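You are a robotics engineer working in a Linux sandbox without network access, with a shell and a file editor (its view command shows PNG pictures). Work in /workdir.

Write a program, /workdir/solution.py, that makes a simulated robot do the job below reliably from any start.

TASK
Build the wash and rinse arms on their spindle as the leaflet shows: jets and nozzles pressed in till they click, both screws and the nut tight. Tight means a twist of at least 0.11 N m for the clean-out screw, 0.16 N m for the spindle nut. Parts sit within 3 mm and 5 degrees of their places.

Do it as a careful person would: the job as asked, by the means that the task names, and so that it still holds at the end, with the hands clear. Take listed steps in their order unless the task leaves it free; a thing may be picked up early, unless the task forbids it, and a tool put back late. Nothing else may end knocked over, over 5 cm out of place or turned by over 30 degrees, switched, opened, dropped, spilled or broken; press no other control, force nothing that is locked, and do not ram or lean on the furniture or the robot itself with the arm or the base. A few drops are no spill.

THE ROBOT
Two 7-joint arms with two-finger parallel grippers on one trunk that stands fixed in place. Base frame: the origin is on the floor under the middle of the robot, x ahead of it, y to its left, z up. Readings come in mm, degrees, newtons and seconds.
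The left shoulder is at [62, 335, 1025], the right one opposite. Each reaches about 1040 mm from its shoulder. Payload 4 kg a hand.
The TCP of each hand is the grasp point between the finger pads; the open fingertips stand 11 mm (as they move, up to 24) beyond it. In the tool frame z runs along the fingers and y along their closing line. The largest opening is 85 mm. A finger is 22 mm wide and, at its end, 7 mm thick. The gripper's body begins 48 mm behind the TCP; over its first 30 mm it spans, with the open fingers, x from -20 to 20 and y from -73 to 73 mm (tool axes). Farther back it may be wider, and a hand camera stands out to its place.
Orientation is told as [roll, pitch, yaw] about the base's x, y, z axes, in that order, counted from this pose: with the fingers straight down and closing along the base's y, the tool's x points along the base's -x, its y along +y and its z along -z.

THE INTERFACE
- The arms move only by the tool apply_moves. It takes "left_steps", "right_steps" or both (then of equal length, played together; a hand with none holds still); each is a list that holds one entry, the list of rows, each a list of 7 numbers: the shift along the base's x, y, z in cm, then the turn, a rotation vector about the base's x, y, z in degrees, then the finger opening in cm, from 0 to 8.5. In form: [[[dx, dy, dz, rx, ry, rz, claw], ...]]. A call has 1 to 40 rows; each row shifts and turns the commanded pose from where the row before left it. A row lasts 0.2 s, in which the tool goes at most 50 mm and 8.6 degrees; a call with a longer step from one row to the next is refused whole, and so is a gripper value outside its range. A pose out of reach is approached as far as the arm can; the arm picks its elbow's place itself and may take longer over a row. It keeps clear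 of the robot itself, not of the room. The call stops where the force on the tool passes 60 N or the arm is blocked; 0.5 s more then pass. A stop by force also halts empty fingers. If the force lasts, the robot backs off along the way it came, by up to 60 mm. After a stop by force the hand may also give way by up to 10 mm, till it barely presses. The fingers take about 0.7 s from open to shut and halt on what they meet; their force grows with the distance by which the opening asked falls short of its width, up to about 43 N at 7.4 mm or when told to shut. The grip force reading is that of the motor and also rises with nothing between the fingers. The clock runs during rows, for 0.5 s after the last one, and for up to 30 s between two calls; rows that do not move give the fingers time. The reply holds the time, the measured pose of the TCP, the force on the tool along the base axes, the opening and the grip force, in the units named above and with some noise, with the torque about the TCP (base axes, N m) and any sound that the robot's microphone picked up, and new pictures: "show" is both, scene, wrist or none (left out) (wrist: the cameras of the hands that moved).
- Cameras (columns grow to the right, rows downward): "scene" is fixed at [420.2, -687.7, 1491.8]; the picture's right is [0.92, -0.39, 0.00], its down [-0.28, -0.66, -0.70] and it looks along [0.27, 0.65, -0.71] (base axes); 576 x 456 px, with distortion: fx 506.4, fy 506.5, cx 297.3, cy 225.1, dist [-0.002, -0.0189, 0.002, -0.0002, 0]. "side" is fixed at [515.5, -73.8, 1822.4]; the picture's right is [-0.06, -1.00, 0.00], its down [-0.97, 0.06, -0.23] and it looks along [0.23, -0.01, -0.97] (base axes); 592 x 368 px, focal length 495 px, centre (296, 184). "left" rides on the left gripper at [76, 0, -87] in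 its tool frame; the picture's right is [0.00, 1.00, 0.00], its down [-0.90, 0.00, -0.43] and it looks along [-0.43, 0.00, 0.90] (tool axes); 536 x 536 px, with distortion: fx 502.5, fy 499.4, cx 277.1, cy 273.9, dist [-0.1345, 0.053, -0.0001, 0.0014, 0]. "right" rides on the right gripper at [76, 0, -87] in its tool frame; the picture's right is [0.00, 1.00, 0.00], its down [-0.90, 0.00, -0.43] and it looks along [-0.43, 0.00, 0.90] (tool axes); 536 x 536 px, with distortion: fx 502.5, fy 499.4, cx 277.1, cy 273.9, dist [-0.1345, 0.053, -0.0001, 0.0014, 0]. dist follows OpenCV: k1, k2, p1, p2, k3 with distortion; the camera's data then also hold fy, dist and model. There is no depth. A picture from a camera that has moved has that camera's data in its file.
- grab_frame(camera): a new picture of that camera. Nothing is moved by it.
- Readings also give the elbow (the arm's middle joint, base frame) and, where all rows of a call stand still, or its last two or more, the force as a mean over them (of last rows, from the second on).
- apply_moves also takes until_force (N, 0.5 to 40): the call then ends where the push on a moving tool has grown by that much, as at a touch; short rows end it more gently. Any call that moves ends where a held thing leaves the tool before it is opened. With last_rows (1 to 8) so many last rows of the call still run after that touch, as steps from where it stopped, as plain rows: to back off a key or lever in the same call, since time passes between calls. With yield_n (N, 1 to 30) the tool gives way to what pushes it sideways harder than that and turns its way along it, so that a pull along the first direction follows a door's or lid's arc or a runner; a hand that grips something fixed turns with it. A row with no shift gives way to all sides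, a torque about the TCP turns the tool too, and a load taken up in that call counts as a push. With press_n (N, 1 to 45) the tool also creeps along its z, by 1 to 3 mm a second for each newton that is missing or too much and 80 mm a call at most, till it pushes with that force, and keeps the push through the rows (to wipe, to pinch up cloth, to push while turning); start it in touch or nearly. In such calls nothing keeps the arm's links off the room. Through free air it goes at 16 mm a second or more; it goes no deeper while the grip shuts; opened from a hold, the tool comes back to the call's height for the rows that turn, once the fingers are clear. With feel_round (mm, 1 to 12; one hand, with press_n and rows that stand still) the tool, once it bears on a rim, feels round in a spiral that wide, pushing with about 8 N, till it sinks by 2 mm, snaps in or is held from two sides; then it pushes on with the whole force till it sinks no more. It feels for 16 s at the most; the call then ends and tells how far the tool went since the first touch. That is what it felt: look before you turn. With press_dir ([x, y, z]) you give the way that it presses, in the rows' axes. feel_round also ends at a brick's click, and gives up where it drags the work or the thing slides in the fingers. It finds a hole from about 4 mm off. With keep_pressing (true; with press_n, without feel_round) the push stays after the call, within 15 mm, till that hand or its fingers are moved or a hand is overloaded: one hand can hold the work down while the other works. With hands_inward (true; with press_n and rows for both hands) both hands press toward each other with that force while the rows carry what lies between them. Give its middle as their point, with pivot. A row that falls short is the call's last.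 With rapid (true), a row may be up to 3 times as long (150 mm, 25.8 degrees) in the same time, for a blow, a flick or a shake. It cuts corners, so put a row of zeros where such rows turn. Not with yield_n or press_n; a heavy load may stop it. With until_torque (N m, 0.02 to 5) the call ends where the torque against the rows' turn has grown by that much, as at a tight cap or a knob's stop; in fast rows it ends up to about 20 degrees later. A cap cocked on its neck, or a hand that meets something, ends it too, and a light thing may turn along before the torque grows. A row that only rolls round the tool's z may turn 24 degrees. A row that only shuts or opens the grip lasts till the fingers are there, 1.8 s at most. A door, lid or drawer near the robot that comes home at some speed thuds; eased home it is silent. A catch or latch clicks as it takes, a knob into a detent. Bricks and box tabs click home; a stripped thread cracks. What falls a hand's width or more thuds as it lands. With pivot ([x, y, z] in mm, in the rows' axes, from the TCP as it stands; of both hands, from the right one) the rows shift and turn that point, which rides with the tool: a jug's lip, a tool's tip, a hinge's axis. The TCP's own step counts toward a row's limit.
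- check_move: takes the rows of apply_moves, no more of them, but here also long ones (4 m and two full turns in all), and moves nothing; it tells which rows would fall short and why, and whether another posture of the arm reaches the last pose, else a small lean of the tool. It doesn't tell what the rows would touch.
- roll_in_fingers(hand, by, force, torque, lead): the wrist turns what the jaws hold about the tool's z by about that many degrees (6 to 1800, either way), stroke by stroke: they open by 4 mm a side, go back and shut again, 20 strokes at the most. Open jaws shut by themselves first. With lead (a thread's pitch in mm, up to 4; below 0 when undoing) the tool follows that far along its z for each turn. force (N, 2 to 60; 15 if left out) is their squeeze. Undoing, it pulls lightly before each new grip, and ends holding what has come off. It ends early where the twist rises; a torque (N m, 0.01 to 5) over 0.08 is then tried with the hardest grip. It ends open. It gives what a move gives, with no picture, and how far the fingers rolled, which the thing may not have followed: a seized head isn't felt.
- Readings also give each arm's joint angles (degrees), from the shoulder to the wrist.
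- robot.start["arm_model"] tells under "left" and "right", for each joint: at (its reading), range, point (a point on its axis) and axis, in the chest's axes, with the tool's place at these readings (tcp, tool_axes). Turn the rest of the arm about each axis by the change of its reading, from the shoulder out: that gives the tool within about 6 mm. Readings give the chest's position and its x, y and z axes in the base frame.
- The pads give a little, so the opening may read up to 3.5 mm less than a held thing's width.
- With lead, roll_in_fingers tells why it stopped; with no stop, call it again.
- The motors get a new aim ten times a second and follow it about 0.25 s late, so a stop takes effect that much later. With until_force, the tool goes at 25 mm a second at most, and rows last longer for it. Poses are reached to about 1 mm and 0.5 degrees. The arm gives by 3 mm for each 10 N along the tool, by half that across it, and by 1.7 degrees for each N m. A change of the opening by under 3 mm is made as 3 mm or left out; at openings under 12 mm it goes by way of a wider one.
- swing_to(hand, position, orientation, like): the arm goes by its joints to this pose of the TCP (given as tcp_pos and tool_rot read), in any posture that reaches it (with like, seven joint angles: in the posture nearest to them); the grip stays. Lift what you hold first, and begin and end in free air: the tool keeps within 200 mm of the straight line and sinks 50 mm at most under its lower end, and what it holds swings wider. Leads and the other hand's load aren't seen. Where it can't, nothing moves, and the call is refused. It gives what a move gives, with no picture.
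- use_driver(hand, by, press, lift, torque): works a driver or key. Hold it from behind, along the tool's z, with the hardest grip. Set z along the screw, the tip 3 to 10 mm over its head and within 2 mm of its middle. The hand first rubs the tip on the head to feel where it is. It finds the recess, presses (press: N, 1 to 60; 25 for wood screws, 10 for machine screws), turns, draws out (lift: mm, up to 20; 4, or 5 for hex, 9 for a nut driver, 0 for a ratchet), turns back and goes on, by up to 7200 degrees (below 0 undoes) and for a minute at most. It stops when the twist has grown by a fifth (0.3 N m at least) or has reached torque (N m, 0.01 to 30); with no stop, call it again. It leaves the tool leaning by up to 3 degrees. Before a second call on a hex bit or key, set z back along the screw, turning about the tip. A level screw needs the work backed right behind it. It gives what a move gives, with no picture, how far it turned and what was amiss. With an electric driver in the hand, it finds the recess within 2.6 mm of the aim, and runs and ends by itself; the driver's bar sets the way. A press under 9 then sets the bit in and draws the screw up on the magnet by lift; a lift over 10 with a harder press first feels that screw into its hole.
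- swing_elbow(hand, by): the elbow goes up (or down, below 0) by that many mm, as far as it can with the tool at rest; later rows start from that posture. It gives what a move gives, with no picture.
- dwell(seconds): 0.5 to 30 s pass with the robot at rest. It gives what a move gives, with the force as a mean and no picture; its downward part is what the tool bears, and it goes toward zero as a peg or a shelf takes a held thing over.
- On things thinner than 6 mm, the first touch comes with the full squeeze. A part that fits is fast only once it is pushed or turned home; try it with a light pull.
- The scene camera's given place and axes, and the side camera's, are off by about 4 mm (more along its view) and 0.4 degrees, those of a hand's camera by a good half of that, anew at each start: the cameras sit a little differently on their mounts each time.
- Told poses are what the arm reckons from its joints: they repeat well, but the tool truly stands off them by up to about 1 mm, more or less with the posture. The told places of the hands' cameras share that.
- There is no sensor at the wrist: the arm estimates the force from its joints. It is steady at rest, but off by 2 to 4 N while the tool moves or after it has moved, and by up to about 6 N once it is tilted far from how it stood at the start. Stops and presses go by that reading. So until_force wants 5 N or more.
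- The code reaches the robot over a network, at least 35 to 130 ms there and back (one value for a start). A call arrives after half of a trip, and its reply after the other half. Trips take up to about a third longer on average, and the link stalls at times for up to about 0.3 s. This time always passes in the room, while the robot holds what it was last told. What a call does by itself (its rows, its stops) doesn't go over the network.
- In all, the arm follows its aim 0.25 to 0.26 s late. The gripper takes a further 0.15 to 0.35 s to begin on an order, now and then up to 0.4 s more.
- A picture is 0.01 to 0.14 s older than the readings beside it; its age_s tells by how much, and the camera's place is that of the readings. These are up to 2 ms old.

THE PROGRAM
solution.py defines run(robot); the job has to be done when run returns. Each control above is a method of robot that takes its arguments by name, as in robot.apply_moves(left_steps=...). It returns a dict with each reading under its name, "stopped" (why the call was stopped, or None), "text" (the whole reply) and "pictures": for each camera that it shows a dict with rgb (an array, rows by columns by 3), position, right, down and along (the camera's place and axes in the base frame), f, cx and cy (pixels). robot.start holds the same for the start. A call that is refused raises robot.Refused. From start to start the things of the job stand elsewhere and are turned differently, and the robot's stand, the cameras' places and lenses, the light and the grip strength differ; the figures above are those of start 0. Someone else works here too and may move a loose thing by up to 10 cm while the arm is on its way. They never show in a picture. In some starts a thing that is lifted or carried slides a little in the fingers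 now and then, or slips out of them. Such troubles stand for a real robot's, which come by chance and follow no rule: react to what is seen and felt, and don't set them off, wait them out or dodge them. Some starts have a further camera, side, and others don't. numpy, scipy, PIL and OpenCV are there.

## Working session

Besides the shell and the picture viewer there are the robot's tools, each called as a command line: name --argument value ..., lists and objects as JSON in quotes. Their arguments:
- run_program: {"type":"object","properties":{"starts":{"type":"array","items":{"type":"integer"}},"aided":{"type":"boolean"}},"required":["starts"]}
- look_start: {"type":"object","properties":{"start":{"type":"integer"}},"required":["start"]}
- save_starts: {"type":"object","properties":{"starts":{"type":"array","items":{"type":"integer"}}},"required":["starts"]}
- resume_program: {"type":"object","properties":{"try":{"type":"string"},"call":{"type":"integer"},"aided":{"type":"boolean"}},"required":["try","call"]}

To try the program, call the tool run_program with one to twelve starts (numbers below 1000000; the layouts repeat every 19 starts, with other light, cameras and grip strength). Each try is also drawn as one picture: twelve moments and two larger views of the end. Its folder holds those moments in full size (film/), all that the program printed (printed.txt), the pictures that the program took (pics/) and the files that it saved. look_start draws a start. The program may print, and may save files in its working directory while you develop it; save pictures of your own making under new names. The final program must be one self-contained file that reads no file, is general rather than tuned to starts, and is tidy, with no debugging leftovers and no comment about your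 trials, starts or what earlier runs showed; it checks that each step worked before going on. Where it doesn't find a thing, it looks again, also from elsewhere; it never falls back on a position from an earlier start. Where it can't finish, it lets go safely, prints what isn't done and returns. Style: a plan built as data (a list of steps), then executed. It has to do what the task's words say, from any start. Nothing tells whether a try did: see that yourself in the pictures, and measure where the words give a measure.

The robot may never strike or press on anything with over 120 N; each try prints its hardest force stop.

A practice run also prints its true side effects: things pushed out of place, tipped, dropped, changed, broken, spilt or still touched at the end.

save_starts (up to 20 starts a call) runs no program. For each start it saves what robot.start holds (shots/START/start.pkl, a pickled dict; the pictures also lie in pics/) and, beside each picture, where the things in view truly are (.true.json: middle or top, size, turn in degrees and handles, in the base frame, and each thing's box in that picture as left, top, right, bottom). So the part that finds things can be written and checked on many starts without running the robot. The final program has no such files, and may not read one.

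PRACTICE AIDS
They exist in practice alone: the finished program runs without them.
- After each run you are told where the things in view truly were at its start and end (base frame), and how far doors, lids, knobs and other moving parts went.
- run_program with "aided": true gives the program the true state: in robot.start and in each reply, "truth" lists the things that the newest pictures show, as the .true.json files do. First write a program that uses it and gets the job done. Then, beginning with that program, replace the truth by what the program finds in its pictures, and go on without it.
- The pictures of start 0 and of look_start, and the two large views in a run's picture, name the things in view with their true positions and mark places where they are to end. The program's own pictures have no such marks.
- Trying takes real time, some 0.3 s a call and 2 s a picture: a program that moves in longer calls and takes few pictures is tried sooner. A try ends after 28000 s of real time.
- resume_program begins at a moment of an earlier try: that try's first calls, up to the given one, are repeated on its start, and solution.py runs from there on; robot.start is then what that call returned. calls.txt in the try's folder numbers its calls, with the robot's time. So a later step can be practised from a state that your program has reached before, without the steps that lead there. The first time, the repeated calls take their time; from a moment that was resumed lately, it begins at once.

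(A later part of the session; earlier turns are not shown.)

```bash
cd /workdir && sed -n 1,420p src/job.py
```

```text
# ---------------------------------------------------------------- the job

class Job:
    """The steps of the work, and what is known of the things on the table."""

    def __init__(self, robot):
        self.robot = robot
        self.left, self.right = Hand(robot, 'left'), Hand(robot, 'right')
        self.rest = {self.left: np.array([590.0, 245, 1050]), self.right: np.array([600.0, -345, 1030])}
        self.spindle, self.plate = None, None
        self.angles = {}        # for each arm on the spindle, where its first half points
        self.steadied = False   # whether the left hand holds the rinse arm on the spindle
        self.spot = None        # where the top of the screw, jet or nozzle in work belongs

    # ---- looking about

    def wake(self):
        """Bring both hands over their mats and find how each camera sits, from the fingers in its picture."""
        for hand in (self.right, self.left):
            hand.swing(self.rest[hand], lean(0, 35))
            shifts = []
            for offset in ([25, 0, -20], [0, 0, 0]):
                hand.go((self.rest[hand] + offset, lean(0, 35), 40), opening=85)
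                self.robot.tag = 'calib'  #D
                view = hand.look()
                place, _, score = view.fit(turned(pad_marks(85.2), view.rot), view.tcp, reach=8, rise=9, step=1.0, hide=False)
                if score < 0.4:
                    raise Trouble(f'the {hand.side} camera does not show its fingers')
                shifts.append((view.tcp - place) @ view.rot)
            hand.camera_shift = hand.camera_shift + np.mean(shifts, axis=0)
            log('calib', np.round(shifts, 2), score)  #D

    def park(self, hand):
        if hand is self.left and self.steadied:
            self.steadied = False
            self.let_go(hand, 60)
        if np.linalg.norm(hand.aim - self.rest[hand]) > 5:
            hand.travel(self.rest[hand], lean(0, 35), opening=None if hand.part else 85)

    def other(self, hand):
        return self.left if hand is self.right else self.right

    def overlook(self, hand, place, height, azimuth, tilt=35):
        """Take a picture from this height with the place in its middle."""
        rot = lean(azimuth, tilt)
        along = rot @ [-0.43, 0, 0.9]
        pos = place + along * (height - place[2]) / along[2] - rot @ CAMERA
        hand.travel(hand.within_reach(pos, rot), rot, opening=None if hand.part else 85)
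        return hand.look()

    def find_stand(self):
        hand = self.right
        self.park(self.other(hand))
        middle = np.array([735.0, -75, STAND.top]) if self.spindle is None else at_height(self.spindle, STAND.top)
        self.robot.tag = 'stand'  #D
        for offset in ([0, 0, 0], [-90, 0, 0], [80, 0, 0], [0, 90, 0], [0, -90, 0]):
            view = self.overlook(hand, middle + offset, 1130, bearing(middle - hand.shoulder))
            found = view.search(STAND, STAND.top, on_mat=False)
            log('stand', found[:2])  #D
            if found:
                self.spindle, plate, _ = found[0]
                for arm in self.angles:
                    self.angles[arm] += wrap(plate - self.plate, 180)
                    self.sight_arm(view, arm)
                self.plate = plate
                return
        raise Trouble('the stand is not to be seen')

    def sight_spindle(self, view):
        """Measure the spindle's place anew in a close picture."""
        place, angle, score = view.fit(STAND.marks, at_height(self.spindle, STAND.top), self.plate, reach=6, swing=3, step=1.0)
        tip, _, tip_score = view.fit(TIP_MARKS, at_height(self.spindle, SPINDLE_TIP), reach=4.5, step=0.4, hide=False)
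        log('spindle', place.round(1), round(angle, 1), round(score, 2), tip.round(2), round(tip_score, 2))  #D
        if tip_score < 0.3 or score < 0.15:
            raise Moved('the stand is not where it was')
        self.spindle = tip

    def sight_plate(self, view):
        """See that the stand is still there."""
        place, angle, score = view.fit(STAND.marks, at_height(self.spindle, STAND.top), self.plate, reach=6, swing=4, step=1.0)
        log('plate', place.round(1), round(angle, 1), round(score, 2))  #D
        if score < STAND.clear:
            raise Moved('the stand is not where it was')
        self.plate = angle

    def sight_arm(self, view, arm):
        """Note where an arm on the spindle points."""
        _, angle, score = view.fit(arm.outline, at_height(self.spindle, arm.seated), self.angles[arm], reach=3, swing=90, step=1.2)
        log('arm', arm.name, round(angle, 1), round(score, 2), 'expected', round(self.angles[arm], 1))  #D
        self.robot.show(arm.name, 'stand')  #D
        if score < 0.25:
            raise Trouble(f'the {arm.name} is not to be seen on the spindle')
        self.angles[arm] += wrap(angle - self.angles[arm], 180)

    def survey(self):
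        """Look at the stand from above and note where its arms point."""
        self.park(self.left)
        self.robot.tag = 'arm'  #D
        view = self.overlook(self.right, at_height(self.spindle, 850), 1150, bearing(self.spindle - self.right.shoulder))
        self.sight_plate(view)
        for arm in self.angles:
            self.sight_arm(view, arm)
        return view

    def find(self, hand, part):
        """Look over the hand's mat for a part of this kind. Gives its top's place and its angle."""
        self.robot.tag = 'survey'  #D
        for offset in ([0, 0, 0], [50, -45, -30], [-40, 45, 0]):
            hand.travel(self.rest[hand] + offset, lean(0, 35), opening=85)
            found = hand.look().search(part, part.top, on_mat=True)
            log('find', part.name, [(p[:2].round(1).tolist(), round(a), round(s, 2)) for p, a, s in found])  #D
            if found:
                return found[0][:2]
        raise Trouble(f'no {part.name} is to be seen')

    # ---- taking and holding

    def take(self, hand, part):
        """Pick a part off its mat, unless the hand has it already."""
        if hand.part is part:
            return
        place, angle = self.find(hand, part)
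        azimuth = 0.0
        if part.outline is not None:
            azimuth = min((wrap(angle + turn) for turn in (part.skew, -part.skew, 180 + part.skew, 180 - part.skew)),
                          key=lambda turn: hand.span(place, lean(turn, part.tilt)))
        rot = lean(azimuth, part.tilt)
        hand.travel(at_height(place, 797) - toe(rot, part.diameter), rot, opening=part.diameter + 10)
        self.robot.tag = 'near'  #D
        view = hand.look()
        place, angle, score = view.fit(part.marks, place, angle, reach=5, swing=0 if part.outline is None else 2, step=0.5)
        log('near', place.round(2), round(angle, 1), round(score, 2), view.tinted(part.tint, place + part.face).mean())  #D
        self.robot.show(part.name, near=place)  #D
        if score < part.clear * 0.8 or view.tinted(part.tint, place + part.face).mean() < part.share / 2:
            raise Trouble(f'the {part.name} is not where it was seen')
        grasp = place - UP * part.grip - heading(azimuth) * 1.5 - toe(rot, part.diameter)
        hand.go((grasp + UP * (part.grip + 4), rot, 15))
        if not hand.move((grasp, rot, 4), until_force=9) and hand.pos[2] > grasp[2] + 1.5:
            hand.go((hand.pos + UP * 40, None, 20))
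            raise Trouble(f'the fingers met something on their way down to the {part.name}')
        hand.go(opening=0)
        hand.part, hand.hold, hand.origin = part, (place - hand.pos) @ hand.rot * [1, 0, 1], (place, rot)
        hand.go((grasp + UP * 14, rot, 4), (grasp + UP * 45, rot, 16))
        self.check_hold(hand)

    def check_hold(self, hand, view=None):
        """See that the part is still in the fingers, and how it sits there."""
        part = hand.part
        if abs(hand.width + 0.6 - part.diameter) > 2.5:
            hand.part = None
            raise Trouble(f'the {part.name} is not in the fingers')
        self.robot.tag = 'held'  #D
        view = view or hand.look()
        top, _, score = view.fit(part.rims, hand.held_top(), reach=3, step=0.4)
        log('held', part.name, 'shift', ((top - hand.held_top()) @ spin(bearing(hand.rot[:, 0]))).round(2), round(score, 2), top.round(1))  #D
        self.robot.show(part.name, near=top)  #D
        if score >= part.clear * 0.7:
            hand.hold = (top - hand.pos) @ hand.rot

    def let_go(self, hand, rise):
        hand.go(opening=hand.width + 10)
        hand.part = None
        hand.go((hand.aim + UP * 12, None, 6), (hand.aim + UP * rise, None, 25))

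    def give_up(self, hand):
        """Put back what the hand holds, and get it clear."""
        if hand.part:
            place, rot = hand.origin
            hand.travel(hand.carrying(place + UP * 40, rot), rot)
            self.lower(hand, place[2], 4)
        self.let_go(hand, 30)
        self.park(hand)

    # ---- rings and arms

    def over_spindle(self, hand, aside=0.0):
        """Bring the held part right over the spindle's tip. A closed one is held aside for the look."""
        part = hand.part
        self.park(self.other(hand))
        azimuth = bearing(self.spindle - hand.shoulder)
        rot = lean(azimuth, part.tilt)
        for _ in range(4):
            expected = at_height(self.spindle, SPINDLE_TIP + 12 + part.height)
            hand.travel(hand.carrying(expected - heading(azimuth) * aside, rot), rot)
            self.robot.tag = 'tip'  #D
            view = hand.look()
            self.check_hold(hand, view)
            self.sight_spindle(view)
            if gap(self.spindle, hand.held_top() + heading(azimuth) * aside) < 2:
                hand.settle(hand.carrying(at_height(self.spindle, SPINDLE_TIP + 4 + part.height), rot), rot, 0.5)
                return
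        raise Trouble(f'the {part.name} does not come over the spindle')

    def lower(self, hand, z, step, limit=8):
        """Lower the held part till its top is at height z or it bears on something. Gives how far it is short."""
        for _ in range(6):
            before = hand.held_top()[2]
            arrived = hand.move((hand.aim + UP * (z - before), None, step), until_force=limit)
            if arrived or hand.held_top()[2] > before - 1 or hand.held_top()[2] < z + 2.5:
                break
        return hand.held_top()[2] - z

    def feel_in(self, hand, radius):
        """Feel round with the held part till it drops into its place."""
        hand.play([np.zeros(6)] * 3, press_n=6, press_dir=[0, 0, -1], feel_round=radius)
        hand.aim, hand.aim_rot = hand.pos, hand.rot

    def stack(self, part):
        """Slide a ring or an arm down the spindle."""
        hand = self.left
        self.take(hand, part)
        self.over_spindle(hand)
        for _ in range(3):
            short = self.lower(hand, part.seated - 1.5, 5) - 1.5
            log('lowered', round(short, 1))  #D
            if short < 3:
                break
            self.feel_in(hand, 3)
        else:
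            hand.go((at_height(hand.aim, CRUISE - 20), None, 15))
            raise Trouble(f'the {part.name} does not go down the spindle')
        self.let_go(hand, 955 - hand.aim[2])

    def see_stacked(self, part):
        """See that a ring or an arm lies on its seat."""
        self.robot.tag = 'placed'  #D
        seat = at_height(self.spindle, part.seated)
        view = self.overlook(self.left, seat, 1130, bearing(self.spindle - self.left.shoulder))
        self.robot.show(part.name, 'stand')  #D
        self.sight_plate(view)
        if part.outline is not None:
            self.angles[part] = self.working_angle(part)
            self.sight_arm(view, part)
        log('seen', part.name, view.tinted(part.tint, seat + part.face).mean(), view.fit(part.rims, seat, reach=2)[2])  #D

    # ---- turning the arms

    def working_angle(self, arm):
        """Where a half of this arm points while the right hand fills its holes."""
        return bearing(self.right.shoulder - self.spindle) if arm is WASH_ARM else -62.0

    def least_tilt(self, hand, places, azimuth):
        """The most upright pose in which the shut fingertips reach all these places."""
        for tilt in range(10, 50, 5):
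            rot = lean(azimuth, tilt)
            if all(hand.span(place - toe(rot, 0), rot) < LONGEST_SPAN - 8 for place in places):
                break
        return rot

    def push_round(self, arm, by):
        """Push an arm round with the right hand's fingertips, by this angle or as far as one push takes it."""
        hand, way, radius = self.right, np.sign(by), 100.0
        toward = bearing(hand.shoulder - self.spindle)
        start = toward + way * ((way * (self.angles[arm] - toward) + 85) % 180 - 85)
        by = way * min(abs(by), 115 - way * (start - toward))
        z = arm.bar - 13

        def lead(angle):
            across = np.radians(angle - toward)
            return np.degrees(np.arcsin((12 * abs(np.sin(across)) + 7.5 * abs(np.cos(across)) + arm.breadth / 2) / radius))

        first, last = start - way * (lead(start) + 7), start + by - way * lead(start + by)
        slow = way * max(way * last - 8, way * first)
        angles = [*np.arange(first, slow, way * 4), *np.arange(slow, last, way * 1.2), last]
        places = [at_height(self.spindle, z) + heading(angle) * radius + heading(toward) * 8 for angle in angles]
        rot = self.least_tilt(hand, places, toward + 180)
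        path = [place - toe(rot, 0) for place in places]
        self.park(self.left)
        hand.travel(path[0] + UP * (NUT.seated + 5 - z), rot, opening=0)
        if hand.move((path[0], rot, 5), until_force=9):
            hand.move(*[(pos, rot, 45) for pos in path[1:]], until_force=14)
            self.angles[arm] += by
        back = -way * heading(bearing(hand.pos + toe(rot, 0) - self.spindle) + 90) * 5
        hand.go((hand.aim + back, None, 5), (at_height(hand.aim + back, 945), None, 20))
        self.survey()

    def turn(self, arm, angle, tolerance, period=360):
        """Turn an arm till its first half points that way (with a period of 180, either half)."""
        for _ in range(7):
            if abs(wrap(angle - self.angles[arm], period)) <= tolerance:
                return
            self.push_round(arm, wrap(angle - self.angles[arm], period))
        raise Trouble(f'the {arm.name} does not turn as it should')

    def present(self, arm, half):
        self.turn(arm, self.working_angle(arm) - 180 * half, 10)

    # ---- screws, jets and nozzles

    def over_hole(self, part, half, radius):
        """Bring the held part right over its hole. Gives the hole's place."""
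        hand, arm = self.right, part.arm
        azimuth = bearing(self.spindle - hand.shoulder)
        if arm is RINSE_ARM:
            azimuth = bearing(self.spindle + heading(self.working_angle(arm)) * radius - hand.shoulder)
        rot = lean(azimuth, part.tilt)
        nadir = (rot @ (CAMERA - hand.hold)) * [1, 1, 0]
        for _ in range(3):
            outward = heading(self.angles[arm] + 180 * half)
            hole = at_height(self.spindle, arm.bar) + outward * radius
            hand.travel(hand.carrying(hole + UP * (30 + part.height) - nadir, rot), rot)
            self.robot.tag = 'hole'  #D
            view = hand.look()
            self.check_hold(hand, view)
            hub, angle, score = view.fit(arm.marks, at_height(self.spindle, arm.seated), self.angles[arm], reach=2.5, swing=12, step=0.8)
            guess = at_height(hub, arm.bar) + heading(angle + 180 * half) * radius
            hole, _, hole_score = view.fit(part.hole, guess, reach=2, step=0.3)
            log('hole', hub.round(1), round(angle, 1), round(score, 2), hole.round(2), (hole - guess).round(1), round(hole_score, 2))  #D
            self.robot.show(arm.name)  #D
            if score < 0.2 or hole_score < 0.2:
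                raise Moved(f'the hole for the {part.name} is not to be seen')
            self.angles[arm] = angle
            if gap(hole, view.eye) < 10:
                hand.go((hand.carrying(hole + UP * (22 + part.height), rot), rot, 20))
                hand.settle(hand.carrying(hole + UP * (3 + part.height), rot), rot, 0.3)
                log('miss', (hand.held_top() - hole).round(2))  #D
                return hole
        raise Trouble(f'the {part.name} does not come over its hole')

    def enter(self, part, half, radius):
        """Set a part from the mat into its hole, as deep as it goes freely."""
        hand, arm = self.right, part.arm
        if not hand.part:
            self.present(arm, half)
        if arm is WASH_ARM:
            self.park(self.left)
        elif not self.steadied:
            self.steady(arm, 1 - half)
        self.take(hand, part)
        hole = self.over_hole(part, half, radius)
        hand.clicked = False
        expected = arm.bar + part.height - part.free - arm.dip * radius
        hand.move((hand.aim + UP * (expected - 3 - hand.held_top()[2]), None, 2))
        short = hand.held_top()[2] - expected
        log('entered', round(short, 1), (hand.held_top() - hole).round(1), hand.force)  #D
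        self.robot.tag = 'entered'; hand.look(); self.robot.show(part.name, arm.name, near=hole)  #D
        if short > max(part.free / 2, 2.5):
            hand.go((hand.aim + UP * 40, None, 8))
            raise Trouble(f'the {part.name} does not enter its hole')
        self.spot = at_height(hole, part.seated) + heading(self.angles[arm] + 180 * half)

    def press(self, hand, spot, most):
        """Press down in steps, keeping over the spot, till it clicks or the force is reached. Then ease off."""
        start, total = hand.aim, np.zeros(3)
        down = -UP - hand.rot[:, 2] * [0.5, 0.5, 0]     # a leaning hand creeps forward under load
        while not hand.clicked and hand.force[2] < most and total[2] > -40 and hand.held_top()[2] > spot[2] - 16:
            mend = np.clip(hand.force * 0.3 - (hand.held_top() - spot) * 1.5, -2, 2) * [1, 1, 0]
            hand.play([np.concatenate([down * 4 + mend, np.zeros(3)])])
            total = total + down * 4 + mend
            if hand.stopped:
                hand.aim, hand.aim_rot = hand.pos, hand.rot
                return
        log('pressed', hand.clicked, hand.force, (hand.held_top() - spot).round(1))  #D
        hand.aim = start + total
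        hand.move((at_height(start, hand.pos[2] + 1), None, 8))

    def press_home(self, part, radius):
        """Press a jet or a nozzle in till it clicks: in the grip first, then with the shut fingertips."""
        hand, spot = self.right, self.spot
        if hand.part:
            for _ in range(2):
                self.press(hand, spot, 30)
                self.robot.tag = 'pressed'; hand.look(); self.robot.show(part.name, part.arm.name, near=spot)  #D
                if hand.clicked:
                    break
                self.check_hold(hand)
                if gap(hand.held_top(), spot) < 1.5:
                    break
                hand.move((hand.carrying(at_height(spot, hand.held_top()[2])), None, 1))
            self.let_go(hand, 22)
        if not hand.clicked:
            rot = self.least_tilt(hand, [spot], bearing(hand.rot[:, 0]))
            hand.hold = toe(rot, 0) @ rot
            hand.go((hand.carrying(spot + UP * 14, rot), rot, 10), opening=0)
            hand.move((hand.carrying(spot - UP * (1 + part.arm.dip * radius)), None, 2))
            self.press(hand, spot, 42)
            hand.go((hand.aim + UP * 25, None, 10))
        self.robot.tag = 'done'; hand.look(); self.robot.show(part.name, part.arm.name, near=spot)  #D
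        log('CLICKED', hand.clicked)  #D
        if not hand.clicked:
            raise Trouble(f'the {part.name} does not click')

    def steady(self, arm, half):
        """Hold a half of the arm with the left hand, so that it stays put."""
        hand = self.left
        self.park(self.right)
        for z in (arm.bar + 45, arm.bar + 20):
            angle = self.angles[arm] + 180 * half
            rot = lean(angle + 180, 35)
            grasp = at_height(self.spindle, arm.bar - 12) + heading(angle) * 85 - toe(rot, arm.breadth)
            hand.travel(grasp + UP * (z - arm.bar + 12), rot, opening=arm.breadth + 24)
            self.robot.tag = 'bar'  #D
            hub, angle, score = hand.look().fit(arm.marks, at_height(self.spindle, arm.seated), self.angles[arm], reach=2.5, swing=8, step=0.8)
            log('bar', hub.round(1), round(angle, 1), round(score, 2))  #D
            if score < 0.25:
                raise Moved(f'the {arm.name} is not where it was')
            self.angles[arm] = angle
        rot = lean(angle + 180 * half + 180, 35)
        grasp = at_height(hub, arm.bar - 12) + heading(angle + 180 * half) * 85 - toe(rot, arm.breadth)
        hand.move((grasp, rot, 5), until_force=8)
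        self.steadied = True
        hand.go(opening=0)
        if abs(hand.width - arm.breadth) > 3:
            self.park(hand)
            raise Trouble(f'the {arm.name} is not in the fingers')

    def stand_back(self):
        self.park(self.right)
        self.park(self.left)

    def tighten_screw(self):
        """Let the screw stand in its hole, take it from straight above and turn it tight."""
        hand = self.right
        hand.go(opening=SCREW.diameter + 12)
        hand.part = None
        rot = lean(bearing(self.spindle - hand.shoulder), 0)
        hand.go((self.spot - UP * 10 - toe(rot, SCREW.diameter), rot, 5))
        self.robot.tag = 'stood'; hand.look(); self.robot.show(SCREW.name, WASH_ARM.name, near=self.spot)  #D
        turned_by = 0
```

```bash
cd /workdir && sed -n 420,900p src/job.py; cat src/dbg.py build.py lg.py vt.py
```

```text
        turned_by = 0
        for _ in range(3):
            hand.call('roll_in_fingers', by=1440, force=15, torque=0.25, lead=SCREW.pitch)
            turned_by += hand.reply['fingers rolled']
            if hand.stopped:
                break
        tight = 'twist' in (hand.stopped or '')
        log('SCREW', turned_by, hand.stopped)  #D
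        hand.opening = hand.width
        hand.go((hand.aim + UP * 70, None, 20))
        self.unwind(hand)
        if not tight:
            raise Trouble('the clean-out screw does not get tight')
        self.survey()
        self.robot.show(SCREW.name, near=self.spot)  #D

    def unwind(self, hand):
        """Roll the tool about its own axis till the last joint is near its middle."""
        by = hand.reply[hand.side + '_joint angles'][6] * (-1 if hand.side == 'left' else 1)
        count = int(abs(by) // 22 + 1)
        hand.play([np.concatenate([np.zeros(3), hand.rot[:, 2] * by / count])] * count)
        hand.aim, hand.aim_rot = hand.pos, hand.rot

    # ---- the nut

    def set_nut(self):
        """Set the nut on the spindle's stud, down to where its thread begins."""
        hand = self.left
        self.take(hand, NUT)
        self.over_spindle(hand, aside=32)
        short = self.lower(hand, NUT.seated, 2, limit=6)
        log('nut entered', round(short, 1))  #D
        if short > 12:
            self.feel_in(hand, 3)
            log('nut felt', hand.held_top().round(1))  #D
        if not 5 < hand.held_top()[2] - NUT.seated < 12:
            hand.go((hand.aim + UP * 40, None, 10))
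            raise Trouble('the spindle nut does not go onto its stud')
        hand.part = None

    def tighten_nut(self):
        """Turn the nut down, stroke by stroke, till two strokes have ended on a rising twist."""
        hand = self.left
        top, middle = hand.held_top(), bearing(self.spindle - hand.shoulder)

        def pose(angle, sunk=0.0):
            rot = lean(angle, NUT.tilt)
            return hand.carrying(top - UP * sunk, rot), rot

        def stroke(to, pitch):
            start = bearing(hand.aim_rot[:, 0])
            angles = np.linspace(start, to, int(abs(to - start) / 8) + 2)[1:]
            return [(*pose(angle, (start - angle) / 360 * pitch), 45) for angle in angles]

        half = max([10] + [a for a in range(15, 65, 5) if hand.span(*pose(middle + a)) < LONGEST_SPAN - 5])
        stops = 0
        while stops < 2 and top[2] > NUT.seated - 4:
            start = bearing(hand.rot[:, 0])
            hand.move(*stroke(middle - half, NUT.pitch), until_torque=0.6)
            top = top - UP * max(start - bearing(hand.rot[:, 0]), 10) / 360 * NUT.pitch
            stops = stops + 1 if hand.stopped and top[2] < NUT.seated + 1.5 else 0
            log('stroke', round(start - bearing(hand.rot[:, 0]), 1), top.round(1), stops)  #D
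            if stops < 2:
                hand.go(opening=NUT.diameter + 8)
                hand.go(*stroke(middle + half, 0))
                hand.go(opening=0)
        self.let_go(hand, 50)
        self.park(hand)
        if stops < 2:
            raise Failure('the spindle nut does not get tight')

    def swing_clear(self):
        self.turn(RINSE_ARM, self.working_angle(WASH_ARM), 25, 180)

    def line_up(self):
        """Turn both arms along the stand's plate, as the leaflet shows them."""
        self.survey()
        for _ in range(6):
            by = wrap(self.plate - self.angles[WASH_ARM], 180)
            if abs(by) > 2.5:
                middle = self.angles[WASH_ARM] + by / 2 - np.sign(by) * 18
                self.turn(RINSE_ARM, middle + 90, max(8, 50 - abs(by) / 2), 180)
                self.push_round(WASH_ARM, by)
            elif abs(wrap(self.plate - self.angles[RINSE_ARM], 180)) > 2.5:
                self.turn(RINSE_ARM, self.plate, 2.5, 180)
            else:
                return
        raise Trouble('the arms do not line up')


def stacking(part):
    return [(f'slide the {part.name} down the spindle', Job.stack, part),
            (f'see the {part.name} on its seat', Job.see_stacked, part)]


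def screwing(half):
    return [('set a clean-out screw into the wash arm', Job.enter, SCREW, half, 126),
            ('turn the clean-out screw tight', Job.tighten_screw)]


def plugging(part, half, radii):
    return [step for radius in radii for step in (
        (f'set a {part.name} into the {part.arm.name}', Job.enter, part, half, radius),
        (f'press the {part.name} till it clicks', Job.press_home, part, radius))]


PLAN = [
    ('get ready', Job.wake),
    ('find the stand', Job.find_stand),
    *stacking(THRUST_WASHER), *stacking(BUSH), *stacking(WASH_ARM),
    *screwing(0), *screwing(1),
    *plugging(JET, 1, (44, 72, 100)), *plugging(JET, 0, (44, 72, 100)),
    *stacking(SPACER), *stacking(RINSE_ARM),
    *plugging(NOZZLE, 0, (58, 112)), ('let go of the rinse arm', Job.stand_back),
    *plugging(NOZZLE, 1, (58, 112)), ('let go of the rinse arm', Job.stand_back),
    ('swing the rinse arm clear of the mat', Job.swing_clear),
    *stacking(TOP_WASHER),
    ('set the spindle nut on', Job.set_nut),
    ('turn the spindle nut tight', Job.tighten_nut),
    ('line up the arms', Job.line_up),
    ('take the hands clear', Job.stand_back),
]


def carry_out(job, action, arguments):
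    """Do one step; after a trouble, look again and try again."""
    lost = False
    for attempt in range(ATTEMPTS):
        try:
            if lost:
                job.find_stand()
            return action(job, *arguments)
        except Trouble as trouble:
            log('TROUBLE', trouble)  #D
            lost = isinstance(trouble, Moved)
            if attempt == ATTEMPTS - 1:
                raise


def run(robot):
    robot = Spy(robot)  #D
    job = Job(robot)
    for number, (name, action, *arguments) in enumerate(PLAN):
        if robot.skip(job, number, name): continue  #D
        try:
            carry_out(job, action, arguments)
        except (Trouble, Failure, robot.Refused) as trouble:
            print(f'Stopped, because {trouble}. Not done:', *(step[0] for step in PLAN[number:]), sep='\n- ')
            for hand in (job.right, job.left):
                with contextlib.suppress(Trouble, robot.Refused):
                    job.give_up(hand)
            return
    print('The arms are built.')


# ---- development only
import pickle, time, json
_log = open('log.txt', 'w', buffering=1)
def log(*a): print(*a, file=_log)
class Spy:
    def __init__(s, robot):
        s._r = robot; s.start = robot.start; s.Refused = robot.Refused; s.n = 0; s.tag = ''; s.t0 = time.time(); s.truth = robot.start.get('truth'); s.last = robot.start; s.known = {}
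        s.note(s.truth)
    def note(s, truth):
        for t in truth or []: s.known[t['name']] = t
    def __getattr__(s, name):
        def f(**kw):
            r = getattr(s._r, name)(**kw); s.n += 1
            if r.get('truth') is not None: s.truth = r['truth']; s.note(s.truth)
            if name != 'grab_frame' and name != 'check_move': s.last = r
            sides = [kw['hand']] if 'hand' in kw else [k[:-6] for k in kw if k.endswith('_steps')]
            opt = {k: (np.round(v, 1).tolist() if not isinstance(v, (str, float, int)) else v) for k, v in kw.items() if not k.endswith('_steps') and k not in ('hand', 'show', 'like')}
            rows = [len(kw[k][0]) for k in kw if k.endswith('_steps')]
            skip = ('joint angles', 'elbow', 'chest', 'tcp_pos', 'tool_rot', 'ft_force', 'torque:', 'grip_width', 'gripper_force', 'clock', 'joints allow', 'mean force', 'stopped', 'stops so far')
            if name not in ('grab_frame', 'check_move'):
                for h in sides:
                    log(f" {s.n} {h[0]} {name[:4] if name != 'apply_moves' else rows[0]} {opt or ''} {r[h+'_tcp_pos']} {r[h+'_tool_rot']} F{r[h+'_ft_force']} Tz{r[h+'_torque'][2]} w{r[h+'_grip_width']} t{r['clock']}/{time.time()-s.t0:.0f}",
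                          '|'.join(l[:120] for l in r['text'].split('\n') if not any(k in l[:32] for k in skip)), ('STOP ' + r['stopped'][-70:][:50] if 'as much as was asked' not in r['stopped'] else 'TOUCH') if r['stopped'] else '')
            for cam, p in (r.get('pictures') or {}).items():
                q = dict(p); q['png'] = cv2.imencode('.png', q.pop('rgb')[..., ::-1])[1].tobytes()
                q['state'] = {k: v for k, v in s.last.items() if k not in ('pictures', 'truth', 'arm_model')}; q['truth'] = r.get('truth'); q['cam'] = cam
                pickle.dump(q, open(f'p{s.n:03d}_{cam[0]}_{s.tag}.pkl', 'wb'))
            return r
        return f
    def show(s, *names, near=None):
        for n in names:
            ts = [t for t in s.truth or [] if n in t['name']]
            if near is not None and ts: ts = [min(ts, key=lambda t: gap(t['centre'], near))]
            for t in ts: log('    TRUE', t['name'], t['centre'], t['yaw'], t['tilt'], t['foot_top_z'])
    def restore(s, job):
        job.spindle, job.plate = np.array(STATE['spindle']), STATE['plate']
        job.angles = {a: STATE['angles'][a.name] for a in (WASH_ARM, RINSE_ARM) if a.name in STATE['angles']}
        for h, d in zip((job.left, job.right), STATE['hands']):
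            h.aim, h.aim_rot, h.camera_shift, h.hold = (np.array(d[k]) for k in ('aim', 'aim_rot', 'camera_shift', 'hold'))
            h.opening = d['opening']; h.part = next((p for p in globals().values() if isinstance(p, Part) and p.name == d['part']), None)
        s.n = STATE['n']
        job.steadied, job.spot = STATE.get('steadied', False), None if STATE.get('spot') is None else np.array(STATE['spot'])
        for h, d in zip((job.left, job.right), STATE['hands']):
            h.clicked = d.get('clicked', False); h.origin = d.get('origin') and tuple(np.array(o) for o in d['origin'])
    def save(s, job, label, **extra):
        state = dict(n=s.n, steadied=job.steadied, spot=None if job.spot is None else job.spot.tolist(), spindle=None if job.spindle is None else job.spindle.tolist(), plate=job.plate, angles={a.name: float(v) for a, v in job.angles.items()},
                     hands=[dict({k: getattr(h, k).tolist() for k in ('aim', 'aim_rot', 'camera_shift', 'hold')}, opening=float(h.opening), clicked=bool(h.clicked), origin=h.origin and [o.tolist() for o in h.origin], part=h.part and h.part.name) for h in (job.left, job.right)],
                     **{k: np.array(v).tolist() for k, v in extra.items()})
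        json.dump(state, open(f'state{label}.json', 'w'))
    def skip(s, job, number, name):
        fresh = s.start['clock'] < 1
        if (number < FIRST and not fresh) or number > LAST + 1: return True
        if number == FIRST and STATE and not fresh: s.restore(job)
        s.save(job, f'{number:02d}')
        log(f'=== {number} {name} call {s.n} t={s.last["clock"]}')
        return number > LAST
"""python build.py dev [first last [run]] | final"""
import sys,json,re
src=lambda n: open(f'src/{n}.py').read()
body=src('motion')+src('vision')+src('parts')
if sys.argv[1]=='dev':
    first,last=(int(a) for a in sys.argv[2:4]) if len(sys.argv)>2 else (0,99)
    state=json.load(open(f'runs/{sys.argv[4]}/state{first:02d}.json')) if len(sys.argv)>4 else None
    text=body+f'FIRST, LAST, STATE = {first}, {last}, {state!r}\n'+src('dbg')+src('job')
    if state: print('resume at call',state['n'])
elif sys.argv[1]=='exp':
    state=json.load(open(f'runs/{sys.argv[3]}/state{sys.argv[4]}.json'))
    text=body+f'FIRST, LAST, STATE = 0, 99, {state!r}\n'+src('dbg')+src('job')+'\n'+src(sys.argv[2])+'''

def run(robot):
    robot = Spy(robot); job = Job(robot); robot.restore(job); experiment(robot, job)
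'''
    print('resume at call',state['n'])
else:
    text=''.join(l for l in (body+src('job')).splitlines(True) if not l.rstrip().endswith('#D'))
compile(text,'solution.py','exec'); open('solution.py','w').write(text)
import sys,re
"""lg.py run [from step] [to step] [all]"""
run=sys.argv[1]; a=int(sys.argv[2]) if len(sys.argv)>2 else 0; b=int(sys.argv[3]) if len(sys.argv)>3 else 99; full=len(sys.argv)>4
step=0
for l in open(f'runs/{run}/log.txt'):
    if l.startswith('==='): step=int(l.split()[1])
    if not a<=step<=b: continue
    if re.match(r' \d+ [lr] ',l) and not full and not any(k in l for k in ('STOP','TOUCH','heard','roll','reach')): continue
    l=re.sub(r'np\.float64\(([^)]*)\)',r'\1',l); l=re.sub(r'array\(([^)]*)\)',r'\1',l); l=re.sub(r'(\.\d\d)\d+',r'\1',l); l=re.sub(r' +',' ',l).replace(', ',',').replace("'",'')
    print(l.rstrip()[:230])
from dev import *
import types
src=''.join(open(f'src/{n}.py').read() for n in ('motion','vision','parts'))
exec(src)
SH={}
def hand_of(q):
    s=q['cam']; st=q['state']; h=types.SimpleNamespace()
    h.pos=np.array(st[s+'_tcp_pos'],float); h.rot=Rotation.from_euler('xyz',st[s+'_tool_rot'],degrees=True).as_matrix()@np.diag([-1.,1,-1]); h.width=st[s+'_grip_width']
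    h.part=None; h.camera_shift=SH.get((os.path.dirname(q['file']),s),np.zeros(3)); return h
def V(q): return View(q,hand_of(q))
def draw(v,pts,c=None,half=None,zoom=6,col=(0,255,0)):
    u,r=v.project(pts)
    if c is None: cu,cr=(u.min()+u.max())/2,(r.min()+r.max())/2
    else: cu,cr=[float(a) for a in v.project(np.array(c,float))]
    if half is None: half=max(u.max()-u.min(),r.max()-r.min())/2+8
    z=400/(2*half); M=np.array([[z,0,200-z*cu],[0,z,200-z*cr]])
    im=cv2.warpAffine(v.rgb,M,(400,400),flags=cv2.INTER_CUBIC).clip(0,255).astype(np.uint8)
    for a,b in zip(u,r): cv2.circle(im,(int(round(200+z*(a-cu))),int(round(200+z*(b-cr)))),1,col,-1)
    return im
RUNS=sorted(glob.glob('runs/01[34]_start*'),key=lambda s:int(s.split('start')[1]))
def Q(run,tag): return G(f'{run}/p*_{tag}.pkl')[0]
def calib(q):
    v=View(q,types.SimpleNamespace(**{**hand_of(q).__dict__,'camera_shift':np.zeros(3)}))
    p,a,s=v.fit(turned(pad_marks(85.2),v.rot),v.tcp,reach=8,rise=9,step=1.0,hide=False); return (v.tcp-p)@v.rot
if os.path.exists('v/sh.pkl'): SH.update(pickle.load(open('v/sh.pkl','rb')))
else:
    for run in RUNS:
        for s in ('left','right'): SH[run,s]=np.mean([calib(Q(run,s[0]+t)) for t in ('_survey','_survey2')],0)
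    pickle.dump(SH,open('v/sh.pkl','wb'))
import json
def RUN(run):
    st=json.load(open(sorted(glob.glob(f'{run}/state*.json'))[-1]))
    for s,h in zip(('left','right'),st['hands']): SH[run,s]=np.array(h['camera_shift'])
    return run
```

View /workdir/start0/pics/000_scene.png

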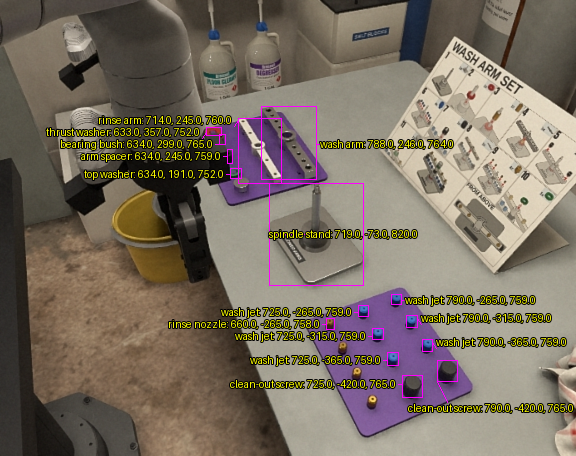

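```bash
cd /workdir && ls runs | tail -20; cat dev.py; ls runs/024_start100 | head -20; ls runs/024_start100/film; cat runs/024_start100/printed.txt | head
```

```text
015_start0
016_start0
017_start0
018_start1
018_start10
018_start3
018_start6
019_start3
020_start3
021_start3
022_start3
023_start3
024_start100
024_start101
024_start102
024_start103
024_start104
024_start105
024_start106
024_start107
import pickle,cv2,numpy as np,glob,os
def L(f):
    q=pickle.load(open(f,'rb')); q['rgb']=cv2.imdecode(np.frombuffer(q['png'],np.uint8),1)[...,::-1].copy(); q['file']=f; return q
def G(pat): return [L(f) for f in sorted(glob.glob(pat))]
def tr(q,name): return [t for t in q['truth'] or [] if name in t['name']]
def sheet(ims,cols,w,out='v/m.png',bgr=False):
    ims=[cv2.resize(np.ascontiguousarray(i if bgr else i[...,::-1]),(w,int(i.shape[0]*w/i.shape[1])),interpolation=cv2.INTER_AREA if w<i.shape[1] else cv2.INTER_CUBIC) for i in ims]
    H=max(i.shape[0] for i in ims); rows=(len(ims)+cols-1)//cols; M=np.zeros((rows*H,cols*w,3),np.uint8)
    for k,i in enumerate(ims): M[k//cols*H:k//cols*H+i.shape[0],k%cols*w:k%cols*w+w]=i
    cv2.imwrite(out,M)
calls.txt
film
film.png
log.txt
p003_r_calib.pkl
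p005_r_calib.pkl
p008_l_calib.pkl
p010_l_calib.pkl
p012_r_stand.pkl
p014_l_survey.pkl
p016_l_near.pkl
p021_l_held.pkl
p024_l_tip.pkl
p033_l_placed.pkl
p035_l_survey.pkl
p037_l_near.pkl
p042_l_held.pkl
p044_l_tip.pkl
p053_l_placed.pkl
p055_l_survey.pkl
00_0s.png
01_42s.png
02_68s.png
03_108s.png
04_142s.png
05_268s.png
06_399s.png
07_557s.png
08_690s.png
09_948s.png
10_1108s.png
11_1245s.png
The arms are built.
```

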